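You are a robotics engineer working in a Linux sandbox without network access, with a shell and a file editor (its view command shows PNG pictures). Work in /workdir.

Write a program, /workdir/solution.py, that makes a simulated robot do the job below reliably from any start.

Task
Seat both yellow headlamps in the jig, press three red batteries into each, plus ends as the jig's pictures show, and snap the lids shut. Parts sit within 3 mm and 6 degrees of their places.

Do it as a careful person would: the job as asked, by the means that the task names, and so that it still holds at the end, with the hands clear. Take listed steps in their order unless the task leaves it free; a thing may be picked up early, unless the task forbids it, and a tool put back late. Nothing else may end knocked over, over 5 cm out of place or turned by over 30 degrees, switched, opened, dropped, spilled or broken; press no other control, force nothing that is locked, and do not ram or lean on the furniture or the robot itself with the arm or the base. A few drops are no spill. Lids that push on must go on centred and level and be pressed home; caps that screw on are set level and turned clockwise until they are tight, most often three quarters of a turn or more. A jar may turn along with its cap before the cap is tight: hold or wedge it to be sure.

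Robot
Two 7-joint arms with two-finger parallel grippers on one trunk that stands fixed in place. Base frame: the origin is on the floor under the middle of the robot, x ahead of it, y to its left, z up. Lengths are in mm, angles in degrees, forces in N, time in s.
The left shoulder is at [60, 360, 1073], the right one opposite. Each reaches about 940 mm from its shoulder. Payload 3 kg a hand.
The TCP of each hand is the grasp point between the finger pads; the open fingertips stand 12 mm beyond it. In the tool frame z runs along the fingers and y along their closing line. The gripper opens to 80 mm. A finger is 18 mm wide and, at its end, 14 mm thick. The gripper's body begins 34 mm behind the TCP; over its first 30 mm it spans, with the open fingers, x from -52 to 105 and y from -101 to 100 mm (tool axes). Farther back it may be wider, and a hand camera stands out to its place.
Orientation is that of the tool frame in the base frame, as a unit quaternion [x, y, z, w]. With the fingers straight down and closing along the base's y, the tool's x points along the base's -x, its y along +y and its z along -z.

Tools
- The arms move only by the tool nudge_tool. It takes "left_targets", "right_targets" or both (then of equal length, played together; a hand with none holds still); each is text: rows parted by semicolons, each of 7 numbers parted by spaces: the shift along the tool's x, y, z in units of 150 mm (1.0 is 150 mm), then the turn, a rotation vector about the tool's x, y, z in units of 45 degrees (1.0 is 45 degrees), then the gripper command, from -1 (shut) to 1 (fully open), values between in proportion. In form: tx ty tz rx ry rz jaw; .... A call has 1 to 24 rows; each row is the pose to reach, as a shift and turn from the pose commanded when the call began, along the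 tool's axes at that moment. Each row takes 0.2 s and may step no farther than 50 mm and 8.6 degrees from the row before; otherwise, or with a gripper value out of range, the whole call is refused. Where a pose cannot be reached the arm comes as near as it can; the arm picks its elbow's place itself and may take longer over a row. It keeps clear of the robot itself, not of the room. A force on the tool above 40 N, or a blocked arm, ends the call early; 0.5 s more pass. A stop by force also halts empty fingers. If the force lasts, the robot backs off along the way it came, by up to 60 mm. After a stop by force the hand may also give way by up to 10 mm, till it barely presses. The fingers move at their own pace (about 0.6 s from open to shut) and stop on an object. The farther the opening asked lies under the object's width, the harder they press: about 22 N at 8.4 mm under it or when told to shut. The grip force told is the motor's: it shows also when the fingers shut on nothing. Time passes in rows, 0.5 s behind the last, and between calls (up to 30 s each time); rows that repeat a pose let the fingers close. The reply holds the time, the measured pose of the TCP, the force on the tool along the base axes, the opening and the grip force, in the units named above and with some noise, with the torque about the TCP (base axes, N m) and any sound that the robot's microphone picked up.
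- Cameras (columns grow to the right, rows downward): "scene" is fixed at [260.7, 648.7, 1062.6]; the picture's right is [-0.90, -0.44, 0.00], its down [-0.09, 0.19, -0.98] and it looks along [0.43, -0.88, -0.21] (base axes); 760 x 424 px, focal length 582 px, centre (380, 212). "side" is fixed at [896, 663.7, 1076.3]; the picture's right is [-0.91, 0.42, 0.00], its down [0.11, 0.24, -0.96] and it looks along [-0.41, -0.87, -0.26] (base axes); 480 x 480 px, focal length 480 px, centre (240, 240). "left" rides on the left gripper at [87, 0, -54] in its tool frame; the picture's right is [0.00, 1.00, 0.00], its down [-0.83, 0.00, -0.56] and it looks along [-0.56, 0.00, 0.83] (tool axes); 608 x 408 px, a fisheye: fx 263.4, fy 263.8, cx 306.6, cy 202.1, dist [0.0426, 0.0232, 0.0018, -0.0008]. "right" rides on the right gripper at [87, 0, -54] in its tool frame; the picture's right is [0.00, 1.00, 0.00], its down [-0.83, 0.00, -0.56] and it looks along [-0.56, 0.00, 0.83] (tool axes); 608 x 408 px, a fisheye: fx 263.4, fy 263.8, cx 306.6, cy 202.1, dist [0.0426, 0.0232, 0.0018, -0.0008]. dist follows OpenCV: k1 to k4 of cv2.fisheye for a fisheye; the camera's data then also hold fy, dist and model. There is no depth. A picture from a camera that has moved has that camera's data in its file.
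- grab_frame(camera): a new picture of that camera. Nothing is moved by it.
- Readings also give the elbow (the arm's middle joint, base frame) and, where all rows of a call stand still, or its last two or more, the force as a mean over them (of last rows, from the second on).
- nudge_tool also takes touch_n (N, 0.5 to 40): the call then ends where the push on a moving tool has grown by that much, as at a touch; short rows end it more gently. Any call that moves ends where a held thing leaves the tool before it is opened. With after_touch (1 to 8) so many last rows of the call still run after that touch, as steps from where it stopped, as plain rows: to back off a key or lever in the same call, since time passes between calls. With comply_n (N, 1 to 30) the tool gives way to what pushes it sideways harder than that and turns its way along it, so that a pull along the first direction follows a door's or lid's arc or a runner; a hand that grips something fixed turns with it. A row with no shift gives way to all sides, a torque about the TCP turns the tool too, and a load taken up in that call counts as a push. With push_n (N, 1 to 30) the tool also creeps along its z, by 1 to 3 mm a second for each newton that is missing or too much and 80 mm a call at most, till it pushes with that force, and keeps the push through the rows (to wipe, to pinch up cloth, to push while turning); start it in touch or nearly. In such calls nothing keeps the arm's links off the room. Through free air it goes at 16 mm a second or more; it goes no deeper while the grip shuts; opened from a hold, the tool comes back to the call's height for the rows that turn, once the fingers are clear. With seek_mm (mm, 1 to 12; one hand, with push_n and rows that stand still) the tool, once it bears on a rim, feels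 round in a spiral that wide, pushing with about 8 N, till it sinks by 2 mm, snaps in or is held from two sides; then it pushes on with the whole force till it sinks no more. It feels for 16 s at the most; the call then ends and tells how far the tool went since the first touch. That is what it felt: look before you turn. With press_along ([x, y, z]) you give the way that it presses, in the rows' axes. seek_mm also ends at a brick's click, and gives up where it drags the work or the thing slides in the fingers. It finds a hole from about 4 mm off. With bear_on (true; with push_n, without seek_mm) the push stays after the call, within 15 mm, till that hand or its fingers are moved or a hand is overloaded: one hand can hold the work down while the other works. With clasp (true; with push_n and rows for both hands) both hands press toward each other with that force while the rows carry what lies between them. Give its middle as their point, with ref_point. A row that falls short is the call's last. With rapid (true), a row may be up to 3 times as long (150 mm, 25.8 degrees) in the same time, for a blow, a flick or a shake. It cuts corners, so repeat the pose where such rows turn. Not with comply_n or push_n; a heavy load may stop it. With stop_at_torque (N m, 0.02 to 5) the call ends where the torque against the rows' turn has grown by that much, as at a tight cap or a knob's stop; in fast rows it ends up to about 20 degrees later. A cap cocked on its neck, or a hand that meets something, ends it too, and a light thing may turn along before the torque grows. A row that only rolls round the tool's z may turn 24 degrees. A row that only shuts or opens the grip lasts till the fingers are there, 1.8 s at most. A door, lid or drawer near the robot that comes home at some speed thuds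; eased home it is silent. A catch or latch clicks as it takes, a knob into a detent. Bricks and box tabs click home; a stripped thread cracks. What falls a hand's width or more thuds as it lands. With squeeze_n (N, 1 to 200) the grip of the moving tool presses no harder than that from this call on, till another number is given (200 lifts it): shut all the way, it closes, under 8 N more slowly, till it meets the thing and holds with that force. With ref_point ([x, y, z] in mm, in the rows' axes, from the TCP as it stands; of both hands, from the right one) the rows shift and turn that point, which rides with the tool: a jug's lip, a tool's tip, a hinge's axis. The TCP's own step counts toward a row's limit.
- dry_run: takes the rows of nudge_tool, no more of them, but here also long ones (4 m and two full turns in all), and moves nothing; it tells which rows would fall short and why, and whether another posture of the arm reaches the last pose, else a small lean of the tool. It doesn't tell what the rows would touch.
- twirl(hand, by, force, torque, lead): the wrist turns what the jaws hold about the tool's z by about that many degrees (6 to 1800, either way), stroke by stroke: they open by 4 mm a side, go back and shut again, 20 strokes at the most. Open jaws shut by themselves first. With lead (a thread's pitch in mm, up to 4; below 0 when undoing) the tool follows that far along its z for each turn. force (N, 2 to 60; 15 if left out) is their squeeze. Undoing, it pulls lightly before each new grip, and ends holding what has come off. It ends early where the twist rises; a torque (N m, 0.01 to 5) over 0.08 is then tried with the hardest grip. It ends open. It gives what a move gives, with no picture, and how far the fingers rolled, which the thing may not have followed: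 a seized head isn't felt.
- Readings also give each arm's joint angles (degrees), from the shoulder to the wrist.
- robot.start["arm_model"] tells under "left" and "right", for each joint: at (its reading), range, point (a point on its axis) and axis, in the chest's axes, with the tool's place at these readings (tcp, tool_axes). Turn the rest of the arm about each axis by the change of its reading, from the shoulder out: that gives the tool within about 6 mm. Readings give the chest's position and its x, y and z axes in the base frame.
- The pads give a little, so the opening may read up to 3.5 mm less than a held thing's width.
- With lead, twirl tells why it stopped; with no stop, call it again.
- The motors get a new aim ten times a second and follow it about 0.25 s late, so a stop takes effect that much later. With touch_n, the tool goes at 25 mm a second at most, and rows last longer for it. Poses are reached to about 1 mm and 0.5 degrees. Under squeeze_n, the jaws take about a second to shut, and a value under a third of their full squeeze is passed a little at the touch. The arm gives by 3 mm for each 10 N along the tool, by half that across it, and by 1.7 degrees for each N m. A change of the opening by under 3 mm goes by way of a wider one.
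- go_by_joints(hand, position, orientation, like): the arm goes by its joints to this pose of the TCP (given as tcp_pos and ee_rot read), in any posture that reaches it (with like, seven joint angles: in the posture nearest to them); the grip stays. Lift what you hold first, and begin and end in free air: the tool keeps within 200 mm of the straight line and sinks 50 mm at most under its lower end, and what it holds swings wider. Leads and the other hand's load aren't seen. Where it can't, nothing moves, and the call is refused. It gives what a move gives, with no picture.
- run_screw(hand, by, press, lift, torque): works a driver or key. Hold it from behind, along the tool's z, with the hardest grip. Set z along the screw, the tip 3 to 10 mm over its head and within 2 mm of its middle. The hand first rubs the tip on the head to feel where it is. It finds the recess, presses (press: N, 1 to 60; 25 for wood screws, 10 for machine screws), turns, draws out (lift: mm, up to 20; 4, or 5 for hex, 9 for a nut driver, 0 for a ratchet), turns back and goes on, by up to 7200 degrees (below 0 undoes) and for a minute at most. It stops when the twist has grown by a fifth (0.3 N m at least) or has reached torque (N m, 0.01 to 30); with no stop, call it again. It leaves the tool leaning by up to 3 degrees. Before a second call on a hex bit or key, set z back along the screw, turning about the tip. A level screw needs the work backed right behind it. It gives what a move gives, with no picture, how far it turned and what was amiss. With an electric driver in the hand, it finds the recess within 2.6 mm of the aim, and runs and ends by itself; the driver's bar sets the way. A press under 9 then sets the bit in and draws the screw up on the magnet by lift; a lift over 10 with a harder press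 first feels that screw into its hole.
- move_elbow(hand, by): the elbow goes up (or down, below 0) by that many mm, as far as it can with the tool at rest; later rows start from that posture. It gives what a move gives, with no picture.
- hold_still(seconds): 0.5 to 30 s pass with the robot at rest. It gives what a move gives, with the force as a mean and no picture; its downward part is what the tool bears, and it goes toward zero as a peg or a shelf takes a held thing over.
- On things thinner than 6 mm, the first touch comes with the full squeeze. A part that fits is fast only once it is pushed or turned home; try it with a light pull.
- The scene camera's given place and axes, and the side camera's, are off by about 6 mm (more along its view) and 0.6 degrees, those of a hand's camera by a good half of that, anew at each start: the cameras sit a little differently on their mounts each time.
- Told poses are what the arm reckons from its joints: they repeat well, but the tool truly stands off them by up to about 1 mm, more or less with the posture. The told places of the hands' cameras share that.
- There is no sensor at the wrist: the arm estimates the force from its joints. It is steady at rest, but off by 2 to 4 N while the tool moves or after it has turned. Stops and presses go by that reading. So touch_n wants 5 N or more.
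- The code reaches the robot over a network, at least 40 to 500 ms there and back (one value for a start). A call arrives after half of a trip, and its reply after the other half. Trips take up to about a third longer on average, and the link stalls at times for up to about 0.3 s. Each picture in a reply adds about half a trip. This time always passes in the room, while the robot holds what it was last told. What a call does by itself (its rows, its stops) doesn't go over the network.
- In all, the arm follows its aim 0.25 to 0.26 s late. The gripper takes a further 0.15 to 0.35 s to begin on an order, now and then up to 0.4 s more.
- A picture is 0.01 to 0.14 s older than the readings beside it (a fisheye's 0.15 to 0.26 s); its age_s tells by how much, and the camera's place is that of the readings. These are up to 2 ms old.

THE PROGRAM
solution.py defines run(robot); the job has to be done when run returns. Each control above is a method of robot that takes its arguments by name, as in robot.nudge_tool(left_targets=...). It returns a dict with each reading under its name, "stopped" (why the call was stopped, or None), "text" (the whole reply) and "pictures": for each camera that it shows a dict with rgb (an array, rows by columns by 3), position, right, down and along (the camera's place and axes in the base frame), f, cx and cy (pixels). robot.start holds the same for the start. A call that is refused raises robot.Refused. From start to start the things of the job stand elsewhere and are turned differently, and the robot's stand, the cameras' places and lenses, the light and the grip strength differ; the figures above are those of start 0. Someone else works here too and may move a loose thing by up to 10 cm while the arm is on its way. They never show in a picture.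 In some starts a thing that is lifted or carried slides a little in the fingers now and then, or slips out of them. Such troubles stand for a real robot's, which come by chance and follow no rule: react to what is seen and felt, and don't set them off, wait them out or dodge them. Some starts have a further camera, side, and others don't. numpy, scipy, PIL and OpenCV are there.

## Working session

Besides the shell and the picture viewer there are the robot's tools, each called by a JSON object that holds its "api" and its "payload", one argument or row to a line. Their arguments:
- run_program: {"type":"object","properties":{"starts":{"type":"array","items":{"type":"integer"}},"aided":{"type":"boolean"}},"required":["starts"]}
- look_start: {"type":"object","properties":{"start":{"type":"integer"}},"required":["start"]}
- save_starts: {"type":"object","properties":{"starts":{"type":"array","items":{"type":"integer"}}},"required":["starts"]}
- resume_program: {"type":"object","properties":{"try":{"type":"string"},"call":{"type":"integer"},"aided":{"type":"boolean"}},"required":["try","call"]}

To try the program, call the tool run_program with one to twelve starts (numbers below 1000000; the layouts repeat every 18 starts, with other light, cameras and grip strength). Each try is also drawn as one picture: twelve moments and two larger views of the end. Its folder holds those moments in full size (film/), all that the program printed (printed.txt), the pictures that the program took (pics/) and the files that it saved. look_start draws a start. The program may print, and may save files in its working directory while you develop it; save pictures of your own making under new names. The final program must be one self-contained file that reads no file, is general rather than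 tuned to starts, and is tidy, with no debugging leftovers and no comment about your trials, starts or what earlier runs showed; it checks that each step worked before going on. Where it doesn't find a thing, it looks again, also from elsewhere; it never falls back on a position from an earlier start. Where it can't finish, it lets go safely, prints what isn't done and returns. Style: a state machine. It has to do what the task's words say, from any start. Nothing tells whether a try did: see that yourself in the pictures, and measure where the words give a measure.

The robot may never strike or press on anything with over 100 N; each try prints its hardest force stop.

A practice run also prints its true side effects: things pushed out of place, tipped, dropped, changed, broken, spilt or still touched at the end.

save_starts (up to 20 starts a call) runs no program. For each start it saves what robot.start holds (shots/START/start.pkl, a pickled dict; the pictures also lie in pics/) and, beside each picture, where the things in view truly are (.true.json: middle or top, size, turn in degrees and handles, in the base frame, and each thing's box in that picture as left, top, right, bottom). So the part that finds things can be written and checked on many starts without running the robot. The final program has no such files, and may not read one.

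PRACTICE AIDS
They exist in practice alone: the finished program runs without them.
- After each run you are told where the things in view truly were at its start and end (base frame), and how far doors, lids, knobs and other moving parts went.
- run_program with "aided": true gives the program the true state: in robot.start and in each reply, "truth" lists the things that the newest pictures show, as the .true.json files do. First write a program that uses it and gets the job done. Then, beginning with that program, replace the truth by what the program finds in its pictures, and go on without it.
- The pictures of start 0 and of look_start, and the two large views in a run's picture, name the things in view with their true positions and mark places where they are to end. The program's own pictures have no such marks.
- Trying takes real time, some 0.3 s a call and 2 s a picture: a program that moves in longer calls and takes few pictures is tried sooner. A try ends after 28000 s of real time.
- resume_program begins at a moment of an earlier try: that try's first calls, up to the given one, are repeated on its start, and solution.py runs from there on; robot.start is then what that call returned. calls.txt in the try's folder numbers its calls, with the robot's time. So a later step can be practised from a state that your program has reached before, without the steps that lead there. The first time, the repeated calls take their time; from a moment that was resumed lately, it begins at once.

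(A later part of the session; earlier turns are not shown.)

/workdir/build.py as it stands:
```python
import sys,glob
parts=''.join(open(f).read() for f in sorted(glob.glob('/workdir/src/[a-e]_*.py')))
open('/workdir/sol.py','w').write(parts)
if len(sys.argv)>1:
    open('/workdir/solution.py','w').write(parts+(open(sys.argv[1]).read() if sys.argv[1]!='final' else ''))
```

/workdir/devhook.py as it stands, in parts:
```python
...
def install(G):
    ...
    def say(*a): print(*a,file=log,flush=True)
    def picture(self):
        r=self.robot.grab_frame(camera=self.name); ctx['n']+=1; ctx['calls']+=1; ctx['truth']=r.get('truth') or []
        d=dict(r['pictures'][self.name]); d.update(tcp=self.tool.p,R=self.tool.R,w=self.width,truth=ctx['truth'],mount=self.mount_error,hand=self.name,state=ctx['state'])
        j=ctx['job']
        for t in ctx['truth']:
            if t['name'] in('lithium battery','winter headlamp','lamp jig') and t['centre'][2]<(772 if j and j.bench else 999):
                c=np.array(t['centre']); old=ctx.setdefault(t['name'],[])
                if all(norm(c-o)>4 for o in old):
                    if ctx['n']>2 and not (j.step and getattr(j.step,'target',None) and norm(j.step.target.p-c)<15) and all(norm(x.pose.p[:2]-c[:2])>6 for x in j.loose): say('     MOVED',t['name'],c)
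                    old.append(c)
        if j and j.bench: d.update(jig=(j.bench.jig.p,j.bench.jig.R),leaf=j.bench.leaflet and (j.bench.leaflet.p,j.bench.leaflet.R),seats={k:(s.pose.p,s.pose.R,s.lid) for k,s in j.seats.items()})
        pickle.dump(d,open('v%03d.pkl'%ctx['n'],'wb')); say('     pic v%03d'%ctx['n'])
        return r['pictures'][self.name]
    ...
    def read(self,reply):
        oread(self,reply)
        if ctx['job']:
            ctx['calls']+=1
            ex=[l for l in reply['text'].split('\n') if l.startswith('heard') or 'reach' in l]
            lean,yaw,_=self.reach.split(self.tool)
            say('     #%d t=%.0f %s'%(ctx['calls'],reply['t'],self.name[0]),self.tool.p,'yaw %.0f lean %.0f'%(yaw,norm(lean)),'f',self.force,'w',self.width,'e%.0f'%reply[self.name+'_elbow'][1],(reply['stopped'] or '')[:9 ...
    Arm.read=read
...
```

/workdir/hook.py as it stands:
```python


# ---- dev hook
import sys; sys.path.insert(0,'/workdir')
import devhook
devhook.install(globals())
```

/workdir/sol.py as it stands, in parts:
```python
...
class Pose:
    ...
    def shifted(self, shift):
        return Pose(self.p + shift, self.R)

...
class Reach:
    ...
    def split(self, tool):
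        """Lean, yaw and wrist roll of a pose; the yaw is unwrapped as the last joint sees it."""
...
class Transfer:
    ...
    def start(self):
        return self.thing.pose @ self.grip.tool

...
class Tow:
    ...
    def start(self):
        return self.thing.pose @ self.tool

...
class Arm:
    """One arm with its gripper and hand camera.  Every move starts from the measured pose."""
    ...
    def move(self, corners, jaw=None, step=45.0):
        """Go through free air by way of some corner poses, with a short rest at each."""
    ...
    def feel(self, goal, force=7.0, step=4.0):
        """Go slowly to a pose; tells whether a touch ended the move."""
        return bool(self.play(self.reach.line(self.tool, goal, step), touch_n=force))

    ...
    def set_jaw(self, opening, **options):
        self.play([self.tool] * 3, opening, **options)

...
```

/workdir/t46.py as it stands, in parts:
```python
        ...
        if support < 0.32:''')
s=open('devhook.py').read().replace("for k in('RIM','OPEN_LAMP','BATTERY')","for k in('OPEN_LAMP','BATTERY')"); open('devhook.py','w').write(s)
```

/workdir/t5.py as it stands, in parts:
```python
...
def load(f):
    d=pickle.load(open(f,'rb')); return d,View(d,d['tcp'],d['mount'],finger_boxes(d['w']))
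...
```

{"api": "resume_program", "payload": {
  "try": "039_start234114",
  "call": 177
}}

```text
start 234114: the program ran to its end; ended at 424 s after 2 calls; force stops 0; side effects: hl battery is still touched; picture: runs/046_start234114/film.png
truly, at the start (base frame, mm): winter headlamp middle [777.0, 277.0, 750.0], turned -169.0 degrees; lithium battery middle [586.0, 161.0, 745.0], turned -147.0 degrees; lithium battery middle [591.0, -82.0, 745.0], turned 75.0 degrees; lithium battery middle [819.0, -126.0, 756.0], turned -105.0 degrees; winter headlamp middle [646.0, 286.0, 751.0], turned -119.0 degrees; lithium battery middle [746.0, -297.0, 745.0], turned 158.0 degrees; lithium battery middle [821.0, -262.0, 745.0], turned 9.0 degrees; lithium battery middle [739.0, -230.0, 756.0], turned -103.0 degrees; winter headlamp lid middle [610.0, 306.0, 757.0], turned to 180.0 degrees (shut 0.0, open 180.0); battery contact spring middle [646.0, 312.0, 757.0], slid to -0.0 (shut 0.0, open 3.0); battery contact spring middle [667.0, 300.0, 757.0], slid to -0.0 (shut 0.0, open 3.0); lamp jig middle [717.0, 20.0, 762.0], turned -90.0 degrees; headlamp button middle [664.0, 275.0, 750.0], slid to -0.0 (shut 0.0, open 2.0); lamp kit board middle [725.0, 0.0, 751.0], turned -90.0 degrees; winter headlamp lid middle [769.0, 317.0, 757.0], turned to 180.0 degrees (shut 0.0, open 180.0); headlamp leaflet middle [964.0, -14.0, 873.0], turned -89.0 degrees
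truly, at the end (base frame, mm): winter headlamp middle [736.0, 69.0, 777.0], turned 90.0 degrees; lithium battery middle [736.0, -30.0, 782.0], turned -90.0 degrees; lithium battery middle [748.0, -28.0, 782.0], turned 90.0 degrees; lithium battery middle [724.0, -28.0, 782.0], turned 90.0 degrees; winter headlamp middle [736.0, -29.0, 777.0], turned 90.0 degrees; lithium battery middle [746.0, -297.0, 745.0], turned 158.0 degrees; lithium battery middle [821.0, -262.0, 745.0], turned 9.0 degrees; lithium battery middle [736.0, 69.0, 782.0], turned -90.0 degrees; winter headlamp lid middle [777.0, -29.0, 784.0], turned to 180.0 degrees (shut 0.0, open 180.0); headlamp button middle [714.0, -29.0, 776.0], slid to -0.0 (shut 0.0, open 2.0); lamp kit board middle [725.0, 0.0, 751.0], turned -90.0 degrees; headlamp leaflet middle [964.0, -14.0, 873.0], turned -89.0 degrees; lamp jig middle [718.0, 20.0, 762.0], turned -90.0 degrees; winter headlamp lid middle [777.0, 69.0, 784.0], turned to 180.0 degrees (shut 0.0, open 180.0); headlamp button middle [714.0, 69.0, 776.0], slid to -0.0 (shut 0.0, open 2.0)
truly, parts that move: winter headlamp lid turns from 0 (shut) to 180 (open) degrees: 180 at the start, 180 to 180 on the way, 180 at the end; battery contact spring slides from 0 (shut) to 3 (open) mm: -0 at the start, -0 to -0 on the way, -0 at the end; headlamp button slides from 0 (shut) to 2 (open) mm: -0 at the start, -0 to -0 on the way, -0 at the end; winter headlamp lid turns from 0 (shut) to 180 (open) degrees: 180 at the start, 180 to 180 on the way, 180 at the end; winter headlamp lid turns from 0 (shut) to 180 (open) degrees: 180 at the start, 180 to 180 on the way, 180 at the end; winter headlamp lid turns from 0 (shut) to 180 (open) degrees: 180 at the start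, 180 to 180 on the way, 180 at the end
STOPPED: None
t: 422.1
right_tcp_pos: [821.2, -261.7, 754.9]
right_ee_rot: [0.756, -0.635, -0.117, -0.103]
right_ft_force: [0.2, 0.1, 0.6]
right_mean force: [0.47, 0.07, 0.63]
right_torque: [0.08, -0.06, -0.07]
right_gripper_width: 43.7
right_grip_force: 29.8
right_joint angles: [-0.8, 68.5, 8.1, 57.3, 12.3, 57.1, -104.5]
right_elbow: [383.9, -352.9, 1112.9]
right joints allow a turn about the tool's z of: [230.0, -110.0]
stops so far: 1, the hardest at 40 N
```

```bash
cd /workdir && cat > solution.py <<'EOF'
def show(r):
    print(r["t"], r["right_tcp_pos"], r["right_ft_force"], r["right_gripper_width"], r["right_grip_force"], r.get("stopped"),
          [l for l in r["text"].split("\n") if "stop" in l or "heard" in l])
def run(robot):
    show(robot.start)
    for k in range(4):
        show(robot.nudge_tool(right_targets="0 0 0 0 0 0 -1;0 0 0 0 0 0 -1;0 0 0 0 0 0 -1", squeeze_n=200))
        show(robot.nudge_tool(right_targets="0 0 0 0 0 0 0.425;0 0 0 0 0 0 0.425;0 0 0 0 0 0 0.425"))
        show(robot.nudge_tool(right_targets="0 0 0.004 0 0 0 0.425;0 0 0.004 0 0 0 0.425"))
EOF
```

```text
(no output)
```

{"api": "resume_program", "payload": {
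  "try": "039_start234114",
  "call": 176
}}

```text
start 234114: the program ran to its end; ended at 443 s after 12 calls; force stops 0; side effects: none; picture: runs/047_start234114/film.png
truly, at the start (base frame, mm): winter headlamp middle [777.0, 277.0, 750.0], turned -169.0 degrees; lithium battery middle [586.0, 161.0, 745.0], turned -147.0 degrees; lithium battery middle [591.0, -82.0, 745.0], turned 75.0 degrees; lithium battery middle [819.0, -126.0, 756.0], turned -105.0 degrees; winter headlamp middle [646.0, 286.0, 751.0], turned -119.0 degrees; lithium battery middle [746.0, -297.0, 745.0], turned 158.0 degrees; lithium battery middle [821.0, -262.0, 745.0], turned 9.0 degrees; lithium battery middle [739.0, -230.0, 756.0], turned -103.0 degrees; winter headlamp lid middle [610.0, 306.0, 757.0], turned to 180.0 degrees (shut 0.0, open 180.0); battery contact spring middle [646.0, 312.0, 757.0], slid to -0.0 (shut 0.0, open 3.0); battery contact spring middle [667.0, 300.0, 757.0], slid to -0.0 (shut 0.0, open 3.0); lamp jig middle [717.0, 20.0, 762.0], turned -90.0 degrees; headlamp button middle [664.0, 275.0, 750.0], slid to -0.0 (shut 0.0, open 2.0); lamp kit board middle [725.0, 0.0, 751.0], turned -90.0 degrees; winter headlamp lid middle [769.0, 317.0, 757.0], turned to 180.0 degrees (shut 0.0, open 180.0); headlamp leaflet middle [964.0, -14.0, 873.0], turned -89.0 degrees
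truly, at the end (base frame, mm): winter headlamp middle [735.0, 70.0, 777.0], turned 90.0 degrees; lithium battery middle [736.0, -30.0, 782.0], turned -90.0 degrees; lithium battery middle [747.0, -28.0, 782.0], turned 90.0 degrees; lithium battery middle [724.0, -28.0, 782.0], turned 90.0 degrees; winter headlamp middle [735.0, -29.0, 777.0], turned 90.0 degrees; lithium battery middle [746.0, -297.0, 745.0], turned 158.0 degrees; lithium battery middle [822.0, -261.0, 745.0], turned 9.0 degrees; lithium battery middle [735.0, 69.0, 782.0], turned -90.0 degrees; winter headlamp lid middle [777.0, -29.0, 784.0], turned to 180.0 degrees (shut 0.0, open 180.0); headlamp button middle [714.0, -29.0, 776.0], slid to -0.0 (shut 0.0, open 2.0); lamp kit board middle [725.0, 0.0, 751.0], turned -90.0 degrees; headlamp leaflet middle [964.0, -14.0, 873.0], turned -89.0 degrees; lamp jig middle [718.0, 20.0, 762.0], turned -90.0 degrees; winter headlamp lid middle [777.0, 70.0, 784.0], turned to 180.0 degrees (shut 0.0, open 180.0); headlamp button middle [714.0, 70.0, 776.0], slid to -0.0 (shut 0.0, open 2.0)
truly, parts that move: winter headlamp lid turns from 0 (shut) to 180 (open) degrees: 180 at the start, 180 to 180 on the way, 180 at the end; battery contact spring slides from 0 (shut) to 3 (open) mm: -0 at the start, -0 to -0 on the way, -0 at the end; headlamp button slides from 0 (shut) to 2 (open) mm: -0 at the start, -0 to -0 on the way, -0 at the end; winter headlamp lid turns from 0 (shut) to 180 (open) degrees: 180 at the start, 180 to 180 on the way, 180 at the end; winter headlamp lid turns from 0 (shut) to 180 (open) degrees: 180 at the start, 180 to 180 on the way, 180 at the end; winter headlamp lid turns from 0 (shut) to 180 (open) degrees: 180 at the start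, 180 to 180 on the way, 180 at the end
420.1 [822.0, -261.5, 755.6] [-0.6, 0.1, 1.0] 57.1 0.0 None []
422.0 [821.9, -261.5, 755.4] [-1.2, -0.2, 0.8] 43.7 29.9 None []
423.9 [821.9, -261.5, 755.4] [-1.4, -0.1, 0.6] 57.7 0.1 None []
425.2 [821.9, -261.6, 754.4] [-1.2, -0.3, 1.0] 57.7 0.1 None []
427.7 [821.8, -261.7, 754.4] [-1.4, 0.0, 0.4] 43.7 30.2 None []
429.8 [821.8, -261.7, 754.4] [-1.3, 0.4, 0.4] 57.7 0.1 None []
431.1 [821.8, -261.7, 754.4] [-1.0, 0.6, 0.5] 57.7 0.0 None []
433.6 [822.2, -261.4, 754.7] [-1.2, 0.4, 3.2] 43.7 30.0 None []
435.5 [822.4, -261.4, 754.4] [0.3, 0.9, 2.8] 57.4 0.0 None []
436.9 [822.4, -261.4, 754.4] [0.3, 0.8, 2.8] 57.4 0.1 None []
439.4 [821.4, -261.0, 754.7] [0.0, 0.1, 3.4] 43.7 29.8 None []
441.3 [821.5, -260.9, 754.5] [0.7, 0.1, 2.4] 56.6 0.0 None []
442.7 [821.5, -260.9, 754.5] [0.8, 0.2, 2.4] 56.6 0.1 None []
```

```bash
cd /workdir && python build.py && cat sol.py > solution.py && cat >> solution.py <<'EOF'


def run(robot):
    import pickle
    robot.start.setdefault('arm_model',pickle.load(open('/workdir/shots/6/start.pkl','rb'))['arm_model'])
    arm = Arm(robot, "right"); home = arm.tool; seen = [0]
    def show(tag):
        r = arm.reply; ex = [l for l in r["text"].split("\n") if "stop" in l or "heard" in l]
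        print(tag, r["t"], r["right_tcp_pos"], r["right_ft_force"], r["right_gripper_width"], ex)
    for d in [(0,0,-.7),(-.8,0,-.7),(.8,0,-.7),(0,.8,-.7),(0,1.5,-.7),(0,-.8,-1.2),(0,0,-1.8),(0,2.5,0)]:
        arm.move([home.shifted(16*Z)], 57, step=12)
        arm.feel(home.shifted(np.array(d,float))); show('feel %s'%(d,))
        arm.set_jaw(0, squeeze_n=200); show('   shut')
        arm.set_jaw(57)
EOF
ls shots | head -30 | tr '\n' ' '
```

```text
0 1 10 11 12 13 14 15 16 17 2 3 4 5 6 7 8 9 
```

{"api": "resume_program", "payload": {
  "try": "039_start234114",
  "call": 176
}}

```text
start 234114: the program ran to its end; ended at 482 s after 32 calls; force stops 0; side effects: none; picture: runs/048_start234114/film.png
truly, at the start (base frame, mm): winter headlamp middle [777.0, 277.0, 750.0], turned -169.0 degrees; lithium battery middle [586.0, 161.0, 745.0], turned -147.0 degrees; lithium battery middle [591.0, -82.0, 745.0], turned 75.0 degrees; lithium battery middle [819.0, -126.0, 756.0], turned -105.0 degrees; winter headlamp middle [646.0, 286.0, 751.0], turned -119.0 degrees; lithium battery middle [746.0, -297.0, 745.0], turned 158.0 degrees; lithium battery middle [821.0, -262.0, 745.0], turned 9.0 degrees; lithium battery middle [739.0, -230.0, 756.0], turned -103.0 degrees; winter headlamp lid middle [610.0, 306.0, 757.0], turned to 180.0 degrees (shut 0.0, open 180.0); battery contact spring middle [646.0, 312.0, 757.0], slid to -0.0 (shut 0.0, open 3.0); battery contact spring middle [667.0, 300.0, 757.0], slid to -0.0 (shut 0.0, open 3.0); lamp jig middle [717.0, 20.0, 762.0], turned -90.0 degrees; headlamp button middle [664.0, 275.0, 750.0], slid to -0.0 (shut 0.0, open 2.0); lamp kit board middle [725.0, 0.0, 751.0], turned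 -90.0 degrees; winter headlamp lid middle [769.0, 317.0, 757.0], turned to 180.0 degrees (shut 0.0, open 180.0); headlamp leaflet middle [964.0, -14.0, 873.0], turned -89.0 degrees
truly, at the end (base frame, mm): winter headlamp middle [735.0, 70.0, 777.0], turned 90.0 degrees; lithium battery middle [736.0, -30.0, 782.0], turned -90.0 degrees; lithium battery middle [747.0, -28.0, 782.0], turned 90.0 degrees; lithium battery middle [724.0, -28.0, 782.0], turned 90.0 degrees; winter headlamp middle [735.0, -29.0, 777.0], turned 90.0 degrees; lithium battery middle [746.0, -297.0, 745.0], turned 158.0 degrees; lithium battery middle [823.0, -263.0, 745.0], turned 9.0 degrees; lithium battery middle [735.0, 69.0, 782.0], turned -90.0 degrees; winter headlamp lid middle [777.0, -29.0, 784.0], turned to 180.0 degrees (shut 0.0, open 180.0); headlamp button middle [714.0, -29.0, 776.0], slid to -0.0 (shut 0.0, open 2.0); lamp kit board middle [725.0, 0.0, 751.0], turned -90.0 degrees; headlamp leaflet middle [964.0, -14.0, 873.0], turned -89.0 degrees; lamp jig middle [718.0, 20.0, 762.0], turned -90.0 degrees; winter headlamp lid middle [777.0, 70.0, 784.0], turned to 180.0 degrees (shut 0.0, open 180.0); headlamp button middle [714.0, 70.0, 776.0], slid to -0.0 (shut 0.0, open 2.0)
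truly, parts that move: winter headlamp lid turns from 0 (shut) to 180 (open) degrees: 180 at the start, 180 to 180 on the way, 180 at the end; battery contact spring slides from 0 (shut) to 3 (open) mm: -0 at the start, -0 to -0 on the way, -0 at the end; headlamp button slides from 0 (shut) to 2 (open) mm: -0 at the start, -0 to -0 on the way, -0 at the end; winter headlamp lid turns from 0 (shut) to 180 (open) degrees: 180 at the start, 180 to 180 on the way, 180 at the end; winter headlamp lid turns from 0 (shut) to 180 (open) degrees: 180 at the start, 180 to 180 on the way, 180 at the end; winter headlamp lid turns from 0 (shut) to 180 (open) degrees: 180 at the start, 180 to 180 on the way, 180 at the end
feel (0, 0, -0.7) 423.7 [822.5, -261.4, 754.8] [1.0, -0.1, 0.7] 57.1 []
   shut 425.6 [822.1, -261.6, 755.5] [1.0, 0.3, 3.0] 43.7 []
feel (-0.8, 0, -0.7) 431.3 [820.5, -261.9, 755.5] [0.0, -0.4, 1.3] 57.7 []
   shut 433.4 [820.9, -262.0, 755.8] [-0.3, -0.7, 1.4] 43.7 []
feel (0.8, 0, -0.7) 439.3 [822.8, -261.5, 755.0] [-0.5, 2.0, 1.6] 57.7 []
   shut 442.0 [822.9, -261.6, 755.3] [-0.3, 2.1, 1.2] 43.7 []
feel (0, 0.8, -0.7) 447.3 [821.4, -260.4, 754.7] [1.2, 0.6, 0.2] 56.6 []
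   shut 449.2 [821.4, -260.4, 754.7] [1.0, 0.8, 0.2] 43.7 []
feel (0, 1.5, -0.7) 454.7 [821.9, -259.7, 755.4] [0.5, 0.1, 0.6] 57.7 []
   shut 456.6 [822.0, -259.5, 755.4] [0.3, -0.3, 0.1] 43.7 []
feel (0, -0.8, -1.2) 462.1 [822.3, -262.5, 754.4] [0.4, -0.5, 0.8] 57.7 []
   shut 464.2 [822.1, -263.3, 754.8] [1.3, -0.4, 3.5] 43.7 []
feel (0, 0, -1.8) 469.8 [822.6, -261.5, 754.3] [-0.6, -1.1, 4.3] 57.7 []
   shut 471.8 [822.1, -262.3, 754.6] [-0.5, -0.9, 5.2] 43.7 []
feel (0, 2.5, 0) 477.3 [822.1, -258.7, 755.4] [-0.9, 0.6, 1.6] 57.7 []
   shut 479.4 [822.2, -258.8, 755.7] [-0.9, 0.6, 1.6] 43.7 []
```

```bash
cd /workdir && python - <<'EOF'
s=open('devhook.py').read()
s=s.replace("""if l.startswith('heard') or 'reach' in l]""","""if l.startswith('heard') or 'reach' in l or (l.startswith('stops so far') and l!=ctx.get('stops'))]
            for l in ex:
                if l.startswith('stops so far'): ctx['stops']=l; print('FORCE',ctx['state'],ctx['calls'],l,reply['stopped']); say(reply['text'])""")
s=s.replace("""'w',self.width,""","""'w',self.width,'g%.0f'%reply[self.name+'_grip_force'],""")
s=s.replace("pickle.dump(d,open('v%03d.pkl'%ctx['n'],'wb')); say","say")
open('devhook.py','w').write(s)
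EOF
python build.py hook.py; df -h . | tail -1; python -c "print(234114%18,306182%18)"
```

```text
/dev/vda        252G  5.9G   76G   8% /
6 2
```

{"api": "run_program", "payload": {
  "starts": [234114,306182,400002,400016,410010,410006]
}}

```text
start 234114: the program ran to its end; ended at 646 s after 269 calls; force stops 0; side effects: none; picture: runs/049_start234114/film.png
truly, at the start (base frame, mm): winter headlamp middle [777.0, 277.0, 750.0], turned -169.0 degrees; lithium battery middle [586.0, 161.0, 745.0], turned -147.0 degrees; lithium battery middle [591.0, -82.0, 745.0], turned 75.0 degrees; lithium battery middle [819.0, -126.0, 756.0], turned -105.0 degrees; winter headlamp middle [646.0, 286.0, 751.0], turned -119.0 degrees; lithium battery middle [746.0, -297.0, 745.0], turned 158.0 degrees; lithium battery middle [821.0, -262.0, 745.0], turned 9.0 degrees; lithium battery middle [739.0, -230.0, 756.0], turned -103.0 degrees; winter headlamp lid middle [610.0, 306.0, 757.0], turned to 180.0 degrees (shut 0.0, open 180.0); battery contact spring middle [646.0, 312.0, 757.0], slid to -0.0 (shut 0.0, open 3.0); battery contact spring middle [667.0, 300.0, 757.0], slid to -0.0 (shut 0.0, open 3.0); lamp jig middle [717.0, 20.0, 762.0], turned -90.0 degrees; headlamp button middle [664.0, 275.0, 750.0], slid to -0.0 (shut 0.0, open 2.0); lamp kit board middle [725.0, 0.0, 751.0], turned -90.0 degrees; winter headlamp lid middle [769.0, 317.0, 757.0], turned to 180.0 degrees (shut 0.0, open 180.0); headlamp leaflet middle [964.0, -14.0, 873.0], turned -89.0 degrees
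truly, at the end (base frame, mm): winter headlamp middle [735.0, 72.0, 777.0], turned 90.0 degrees; lithium battery middle [736.0, -30.0, 782.0], turned -90.0 degrees; lithium battery middle [748.0, -28.0, 782.0], turned 90.0 degrees; lithium battery middle [724.0, -28.0, 782.0], turned 90.0 degrees; winter headlamp middle [736.0, -29.0, 777.0], turned 90.0 degrees; lithium battery middle [746.0, 72.0, 782.0], turned 90.0 degrees; lithium battery middle [723.0, 72.0, 782.0], turned 90.0 degrees; lithium battery middle [735.0, 71.0, 782.0], turned -90.0 degrees
truly, parts that move: winter headlamp lid turns from 0 (shut) to 180 (open) degrees: 180 at the start, 180 to 180 on the way, 180 at the end; battery contact spring slides from 0 (shut) to 3 (open) mm: -0 at the start, -0 to 1.6 on the way, 1.4 at the end; headlamp button slides from 0 (shut) to 2 (open) mm: -0 at the start, -0 to -0 on the way, -0 at the end; winter headlamp lid turns from 0 (shut) to 180 (open) degrees: 180 at the start, 180 to 180 on the way, 180 at the end; winter headlamp lid turns from 0 (shut) to 180 (open) degrees: 180 at the start, -0 to 180 on the way, -0 at the end; winter headlamp lid turns from 0 (shut) to 180 (open) degrees: 180 at the start, 180 to 180 on the way, 180 at the end; winter headlamp lid turns from 0 (shut) to 180 (open) degrees: 180 at the start, 180 to 180 on the way, 180 at the end; winter headlamp lid turns from 0 (shut) to 180 (open) degrees: 180 at the start, 180 to 180 on the way, 180 at the end
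A battery is moved to a handier spot.
A headlamp is seated.
A headlamp is seated.
A battery is moved to a handier spot.
A battery is pressed in.
A battery is pressed in.
A battery is pressed in.
A battery is pressed in.
A battery is pressed in.
A battery is pressed in.
A lid is snapped shut.
A lid is snapped shut.
Both headlamps are loaded and shut.

start 306182: the program ran to its end; ended at 728 s after 352 calls; force stops 1, the hardest at 40 N; side effects: none; picture: runs/049_start306182/film.png
truly, at the start (base frame, mm): winter headlamp middle [804.0, 209.0, 759.0], turned 142.0 degrees; lithium battery middle [756.0, -260.0, 756.0], turned -105.0 degrees; lithium battery middle [914.0, -275.0, 745.0], turned -92.0 degrees; lithium battery middle [624.0, -29.0, 745.0], turned -95.0 degrees; winter headlamp middle [682.0, 224.0, 756.0], turned 164.0 degrees; lithium battery middle [652.0, -155.0, 745.0], turned -105.0 degrees; lithium battery middle [857.0, -1.0, 756.0], turned -93.0 degrees; lithium battery middle [799.0, -323.0, 745.0], turned 143.0 degrees; headlamp button middle [676.0, 204.0, 761.0], slid to -0.0 (shut 0.0, open 2.0); winter headlamp lid middle [694.0, 263.0, 750.0], turned to 179.7 degrees (shut 0.0, open 180.0); lamp jig middle [768.0, -30.0, 762.0], turned -90.0 degrees; lamp kit board middle [775.0, -50.0, 751.0], turned -90.0 degrees; headlamp button middle [791.0, 193.0, 762.0], slid to -0.0 (shut 0.0, open 2.0)
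truly, at the end (base frame, mm): winter headlamp middle [786.0, 21.0, 777.0], turned 90.0 degrees; lithium battery middle [773.0, -78.0, 782.0], turned 90.0 degrees; lithium battery middle [798.0, 22.0, 782.0], turned 90.0 degrees; lithium battery middle [785.0, -80.0, 782.0], turned -90.0 degrees; winter headlamp middle [785.0, -79.0, 777.0], turned 90.0 degrees; lithium battery middle [774.0, 22.0, 783.0], turned 90.0 degrees; lithium battery middle [797.0, -78.0, 782.0], turned 90.0 degrees
truly, parts that move: headlamp button slides from 0 (shut) to 2 (open) mm: -0 at the start, -0 to -0 on the way, -0 at the end; winter headlamp lid turns from 0 (shut) to 180 (open) degrees: 179.7 at the start, -0 to 180 on the way, -0 at the end; winter headlamp lid turns from 0 (shut) to 180 (open) degrees: 180 at the start, 180 to 180 on the way, 180 at the end; winter headlamp lid turns from 0 (shut) to 180 (open) degrees: 179.7 at the start, 179.6 to 179.7 on the way, 179.6 at the end; battery contact spring slides from 0 (shut) to 3 (open) mm: -0 at the start, -0 to 1.6 on the way, 1.4 at the end; winter headlamp lid turns from 0 (shut) to 180 (open) degrees: 180 at the start, 180 to 180 on the way, 180 at the end; winter headlamp lid turns from 0 (shut) to 180 (open) degrees: 180 at the start, 180 to 180 on the way, 180 at the end; winter headlamp lid turns from 0 (shut) to 180 (open) degrees: 180 at the start, 180 to 180 on the way, 180 at the end
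Drawing a battery clear of its neighbours.
A battery is moved to a handier spot.
A headlamp is seated.
A headlamp is seated.
A battery is pressed in.
A battery is moved to a handier spot.
A battery is pressed in.
A battery is pressed in.
A battery is pressed in.
Drawing a battery clear of its neighbours.
A battery is no longer where it was seen.
A battery is moved to a handier spot.
A battery is pressed in.
A battery is no longer where it was seen.
Drawing a battery clear of its neighbours.
FORCE tow 254 stops so far: 1, the hardest at 40 N stopped in row 16 (right hand): the force on the tool passed its limit at 40 N (the readings are from after the stop); the commanded pose is now the measured one
A battery is no longer where it was seen.
Drawing a battery clear of its neighbours.
A battery is pressed in.
A lid is snapped shut.
A lid is snapped shut.
Both headlamps are loaded and shut.

start 400002: the program ran to its end; ended at 528 s after 270 calls; force stops 0; side effects: none; picture: runs/049_start400002/film.png
truly, at the start (base frame, mm): winter headlamp middle [777.0, 277.0, 750.0], turned -169.0 degrees; lithium battery middle [586.0, 161.0, 745.0], turned -147.0 degrees; lithium battery middle [591.0, -82.0, 745.0], turned 75.0 degrees; lithium battery middle [819.0, -126.0, 756.0], turned -105.0 degrees; winter headlamp middle [646.0, 286.0, 751.0], turned -119.0 degrees; lithium battery middle [746.0, -297.0, 745.0], turned 158.0 degrees; lithium battery middle [821.0, -262.0, 745.0], turned 9.0 degrees; lithium battery middle [739.0, -230.0, 756.0], turned -103.0 degrees; winter headlamp lid middle [610.0, 306.0, 757.0], turned to 180.0 degrees (shut 0.0, open 180.0); headlamp button middle [664.0, 275.0, 750.0], slid to -0.0 (shut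 0.0, open 2.0); winter headlamp lid middle [769.0, 317.0, 757.0], turned to 180.0 degrees (shut 0.0, open 180.0); headlamp button middle [781.0, 256.0, 749.0], slid to -0.0 (shut 0.0, open 2.0); lamp jig middle [717.0, 20.0, 762.0], turned -90.0 degrees; lamp kit board middle [725.0, 0.0, 751.0], turned -90.0 degrees; headlamp leaflet middle [964.0, -14.0, 873.0], turned -89.0 degrees
truly, at the end (base frame, mm): winter headlamp middle [735.0, 70.0, 777.0], turned 90.0 degrees; lithium battery middle [735.0, -30.0, 782.0], turned -90.0 degrees; lithium battery middle [748.0, -28.0, 782.0], turned 90.0 degrees; lithium battery middle [723.0, -28.0, 782.0], turned 90.0 degrees; winter headlamp middle [735.0, -29.0, 777.0], turned 90.0 degrees; lithium battery middle [748.0, 71.0, 782.0], turned 90.0 degrees; lithium battery middle [723.0, 71.0, 782.0], turned 90.0 degrees; lithium battery middle [735.0, 70.0, 782.0], turned -90.0 degrees
truly, parts that move: winter headlamp lid turns from 0 (shut) to 180 (open) degrees: 180 at the start, 180 to 180 on the way, 180 at the end; headlamp button slides from 0 (shut) to 2 (open) mm: -0 at the start, -0 to -0 on the way, -0 at the end; winter headlamp lid turns from 0 (shut) to 180 (open) degrees: 180 at the start, 180 to 180 on the way, 180 at the end; battery contact spring slides from 0 (shut) to 3 (open) mm: -0 at the start, -0 to 1.6 on the way, 1.4 at the end; winter headlamp lid turns from 0 (shut) to 180 (open) degrees: 180 at the start, -0 to 180 on the way, -0 at the end; winter headlamp lid turns from 0 (shut) to 180 (open) degrees: 180 at the start, 180 to 180 on the way, 180 at the end; winter headlamp lid turns from 0 (shut) to 180 (open) degrees: 180 at the start, 180 to 180 on the way, 180 at the end;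 winter headlamp lid turns from 0 (shut) to 180 (open) degrees: 180 at the start, 180 to 180 on the way, 180 at the end
A battery is moved to a handier spot.
A headlamp is seated.
A headlamp is seated.
A battery is moved to a handier spot.
A battery is pressed in.
A battery is pressed in.
A battery is pressed in.
A battery is pressed in.
A battery is pressed in.
A battery is pressed in.
A lid is snapped shut.
A lid is snapped shut.
Both headlamps are loaded and shut.

start 400016: the program ran to its end; ended at 658 s after 334 calls; force stops 0; side effects: none; picture: runs/049_start400016/film.png
truly, at the start (base frame, mm): winter headlamp middle [804.0, 209.0, 759.0], turned 142.0 degrees; lithium battery middle [756.0, -260.0, 756.0], turned -105.0 degrees; lithium battery middle [914.0, -275.0, 745.0], turned -92.0 degrees; lithium battery middle [624.0, -29.0, 745.0], turned -95.0 degrees; winter headlamp middle [682.0, 224.0, 756.0], turned 164.0 degrees; lithium battery middle [652.0, -155.0, 745.0], turned -105.0 degrees; lithium battery middle [857.0, -1.0, 756.0], turned -93.0 degrees; lithium battery middle [799.0, -323.0, 745.0], turned 143.0 degrees; headlamp button middle [676.0, 204.0, 761.0], slid to -0.0 (shut 0.0, open 2.0); winter headlamp lid middle [694.0, 263.0, 750.0], turned to 179.7 degrees (shut 0.0, open 180.0); headlamp button middle [791.0, 193.0, 762.0], slid to -0.0 (shut 0.0, open 2.0); lamp jig middle [768.0, -30.0, 762.0], turned -90.0 degrees; lamp kit board middle [775.0, -50.0, 751.0], turned -90.0 degrees; winter headlamp lid middle [831.0, 242.0, 755.0], turned to 180.0 degrees (shut 0.0, open 180.0)
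truly, at the end (base frame, mm): winter headlamp middle [786.0, 20.0, 777.0], turned 90.0 degrees; lithium battery middle [773.0, -78.0, 782.0], turned 90.0 degrees; lithium battery middle [774.0, 21.0, 782.0], turned 90.0 degrees; lithium battery middle [785.0, -80.0, 782.0], turned -90.0 degrees; winter headlamp middle [785.0, -79.0, 777.0], turned 90.0 degrees; lithium battery middle [797.0, -78.0, 782.0], turned 90.0 degrees; lithium battery middle [785.0, 20.0, 782.0], turned -90.0 degrees; lithium battery middle [798.0, 21.0, 782.0], turned 90.0 degrees
truly, parts that move: headlamp button slides from 0 (shut) to 2 (open) mm: -0 at the start, -0 to -0 on the way, -0 at the end; winter headlamp lid turns from 0 (shut) to 180 (open) degrees: 179.7 at the start, 179.6 to 179.7 on the way, 179.6 at the end; winter headlamp lid turns from 0 (shut) to 180 (open) degrees: 180 at the start, 180 to 180 on the way, 180 at the end; battery contact spring slides from 0 (shut) to 3 (open) mm: -0 at the start, -0 to 1.6 on the way, 1.4 at the end; winter headlamp lid turns from 0 (shut) to 180 (open) degrees: 180 at the start, -0 to 180 on the way, 29.4 at the end; winter headlamp lid turns from 0 (shut) to 180 (open) degrees: 180 at the start, 180 to 180 on the way, 180 at the end; winter headlamp lid turns from 0 (shut) to 180 (open) degrees: 180 at the start, 180 to 180 on the way, 180 at the end; winter headlamp lid turns from 0 (shut) to 180 (open) degrees: 180 at the start, 58.6 to 180 on the way, 58.6 at the end
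A battery is moved to a handier spot.
A headlamp is seated.
A headlamp is seated.
A battery is pressed in.
A battery is moved to a handier spot.
A battery is pressed in.
A battery is pressed in.
A battery is no longer where it was seen.
A battery is pressed in.
Drawing a battery clear of its neighbours.
Drawing a battery clear of its neighbours.
Drawing a battery clear of its neighbours.
Drawing a battery clear of its neighbours.
A battery is pressed in.
A battery is moved to a handier spot.
A battery is pressed in.
A lid is snapped shut.
A lid is snapped shut.
Both headlamps are loaded and shut.

start 410010: the program ran to its end; ended at 562 s after 268 calls; force stops 0; side effects: none; picture: runs/049_start410010/film.png
truly, at the start (base frame, mm): winter headlamp middle [777.0, 277.0, 750.0], turned -169.0 degrees; lithium battery middle [586.0, 161.0, 745.0], turned -147.0 degrees; lithium battery middle [591.0, -82.0, 745.0], turned 75.0 degrees; lithium battery middle [819.0, -126.0, 756.0], turned -105.0 degrees; winter headlamp middle [646.0, 286.0, 751.0], turned -119.0 degrees; lithium battery middle [746.0, -297.0, 745.0], turned 158.0 degrees; lithium battery middle [821.0, -262.0, 745.0], turned 9.0 degrees; lithium battery middle [739.0, -230.0, 756.0], turned -103.0 degrees; winter headlamp lid middle [610.0, 306.0, 757.0], turned to 180.0 degrees (shut 0.0, open 180.0); headlamp button middle [664.0, 275.0, 750.0], slid to -0.0 (shut 0.0, open 2.0); winter headlamp lid middle [769.0, 317.0, 757.0], turned to 180.0 degrees (shut 0.0, open 180.0); headlamp button middle [781.0, 256.0, 749.0], slid to -0.0 (shut 0.0, open 2.0); lamp jig middle [717.0, 20.0, 762.0], turned -90.0 degrees; lamp kit board middle [725.0, 0.0, 751.0],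 turned -90.0 degrees
truly, at the end (base frame, mm): winter headlamp middle [735.0, 71.0, 777.0], turned 90.0 degrees; lithium battery middle [735.0, -30.0, 782.0], turned -90.0 degrees; lithium battery middle [748.0, -29.0, 782.0], turned 90.0 degrees; lithium battery middle [724.0, -29.0, 782.0], turned 90.0 degrees; winter headlamp middle [736.0, -29.0, 777.0], turned 90.0 degrees; lithium battery middle [748.0, 72.0, 782.0], turned 90.0 degrees; lithium battery middle [723.0, 72.0, 782.0], turned 90.0 degrees; lithium battery middle [735.0, 70.0, 782.0], turned -90.0 degrees
truly, parts that move: winter headlamp lid turns from 0 (shut) to 180 (open) degrees: 180 at the start, 180 to 180 on the way, 180 at the end; headlamp button slides from 0 (shut) to 2 (open) mm: -0 at the start, -0 to -0 on the way, -0 at the end; winter headlamp lid turns from 0 (shut) to 180 (open) degrees: 180 at the start, 180 to 180 on the way, 180 at the end; brown carton front bottom flap turns from 90 (shut) to 0 (open) degrees: 0 at the start, 0 to 0 on the way, 0 at the end; battery contact spring slides from 0 (shut) to 3 (open) mm: -0 at the start, -0 to 1.6 on the way, 1.4 at the end; winter headlamp lid turns from 0 (shut) to 180 (open) degrees: 180 at the start, -0 to 180 on the way, -0 at the end; brown carton back bottom flap turns from 90 (shut) to 0 (open) degrees: 0 at the start, 0 to 0 on the way, 0 at the end; brown carton right bottom flap turns from 90 (shut) to 0 (open) degrees: -0 at the start, -0 to -0 on the way, -0 at the end
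A battery is moved to a handier spot.
A headlamp is seated.
A headlamp is seated.
A battery is moved to a handier spot.
A battery is pressed in.
A battery is pressed in.
A battery is pressed in.
A battery is pressed in.
A battery is pressed in.
A battery is pressed in.
A lid is snapped shut.
A lid is snapped shut.
Both headlamps are loaded and shut.

start 410006: the program ran to its end; ended at 643 s after 301 calls; force stops 0; side effects: none; picture: runs/049_start410006/film.png
truly, at the start (base frame, mm): winter headlamp middle [804.0, 209.0, 759.0], turned 142.0 degrees; lithium battery middle [756.0, -260.0, 756.0], turned -105.0 degrees; lithium battery middle [914.0, -275.0, 745.0], turned -92.0 degrees; lithium battery middle [624.0, -29.0, 745.0], turned -95.0 degrees; winter headlamp middle [682.0, 224.0, 756.0], turned 164.0 degrees; lithium battery middle [652.0, -155.0, 745.0], turned -105.0 degrees; lithium battery middle [857.0, -1.0, 756.0], turned -93.0 degrees; lithium battery middle [799.0, -323.0, 745.0], turned 143.0 degrees; headlamp button middle [676.0, 204.0, 761.0], slid to -0.0 (shut 0.0, open 2.0); winter headlamp lid middle [694.0, 263.0, 750.0], turned to 179.7 degrees (shut 0.0, open 180.0); battery contact spring middle [708.0, 230.0, 758.0], slid to -0.0 (shut 0.0, open 3.0); lamp jig middle [768.0, -30.0, 762.0], turned -90.0 degrees; lamp kit board middle [775.0, -50.0, 751.0], turned -90.0 degrees; headlamp button middle [791.0, 193.0, 762.0], slid to -0.0 (shut 0.0, open 2.0); winter headlamp lid middle [831.0, 242.0, 755.0], turned to 180.0 degrees (shut 0.0, open 180.0)
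truly, at the end (base frame, mm): winter headlamp middle [786.0, 19.0, 777.0], turned 90.0 degrees; lithium battery middle [774.0, -79.0, 782.0], turned 90.0 degrees; lithium battery middle [798.0, -79.0, 782.0], turned 90.0 degrees; lithium battery middle [786.0, -80.0, 782.0], turned -90.0 degrees; winter headlamp middle [786.0, -79.0, 777.0], turned 90.0 degrees; lithium battery middle [785.0, 18.0, 782.0], turned -90.0 degrees; lithium battery middle [774.0, 20.0, 782.0], turned 90.0 degrees; lithium battery middle [797.0, 20.0, 782.0], turned 90.0 degrees
truly, parts that move: headlamp button slides from 0 (shut) to 2 (open) mm: -0 at the start, -0 to -0 on the way, -0 at the end; winter headlamp lid turns from 0 (shut) to 180 (open) degrees: 179.7 at the start, 179.7 to 179.7 on the way, 179.7 at the end; battery contact spring slides from 0 (shut) to 3 (open) mm: -0 at the start, -0 to 1.6 on the way, 1.4 at the end; winter headlamp lid turns from 0 (shut) to 180 (open) degrees: 180 at the start, 180 to 180 on the way, 180 at the end; winter headlamp lid turns from 0 (shut) to 180 (open) degrees: 179.7 at the start, -0 to 180 on the way, 28 at the end; winter headlamp lid turns from 0 (shut) to 180 (open) degrees: 180 at the start, 180 to 180 on the way, 180 at the end; winter headlamp lid turns from 0 (shut) to 180 (open) degrees: 180 at the start, 142.7 to 180 on the way, 142.9 at the end; winter headlamp lid turns from 0 (shut) to 180 (open) degrees: 179.8 at the start, 179.8 to 179.8 on the way, 179.8 at the end
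A battery is moved to a handier spot.
A headlamp is seated.
A headlamp is seated.
A battery is pressed in.
A battery is pressed in.
A battery is pressed in.
A battery is pressed in.
Drawing a battery clear of its neighbours.
A battery is pressed in.
A battery is moved to a handier spot.
A battery is pressed in.
A lid is snapped shut.
A lid is snapped shut.
Both headlamps are loaded and shut.
```

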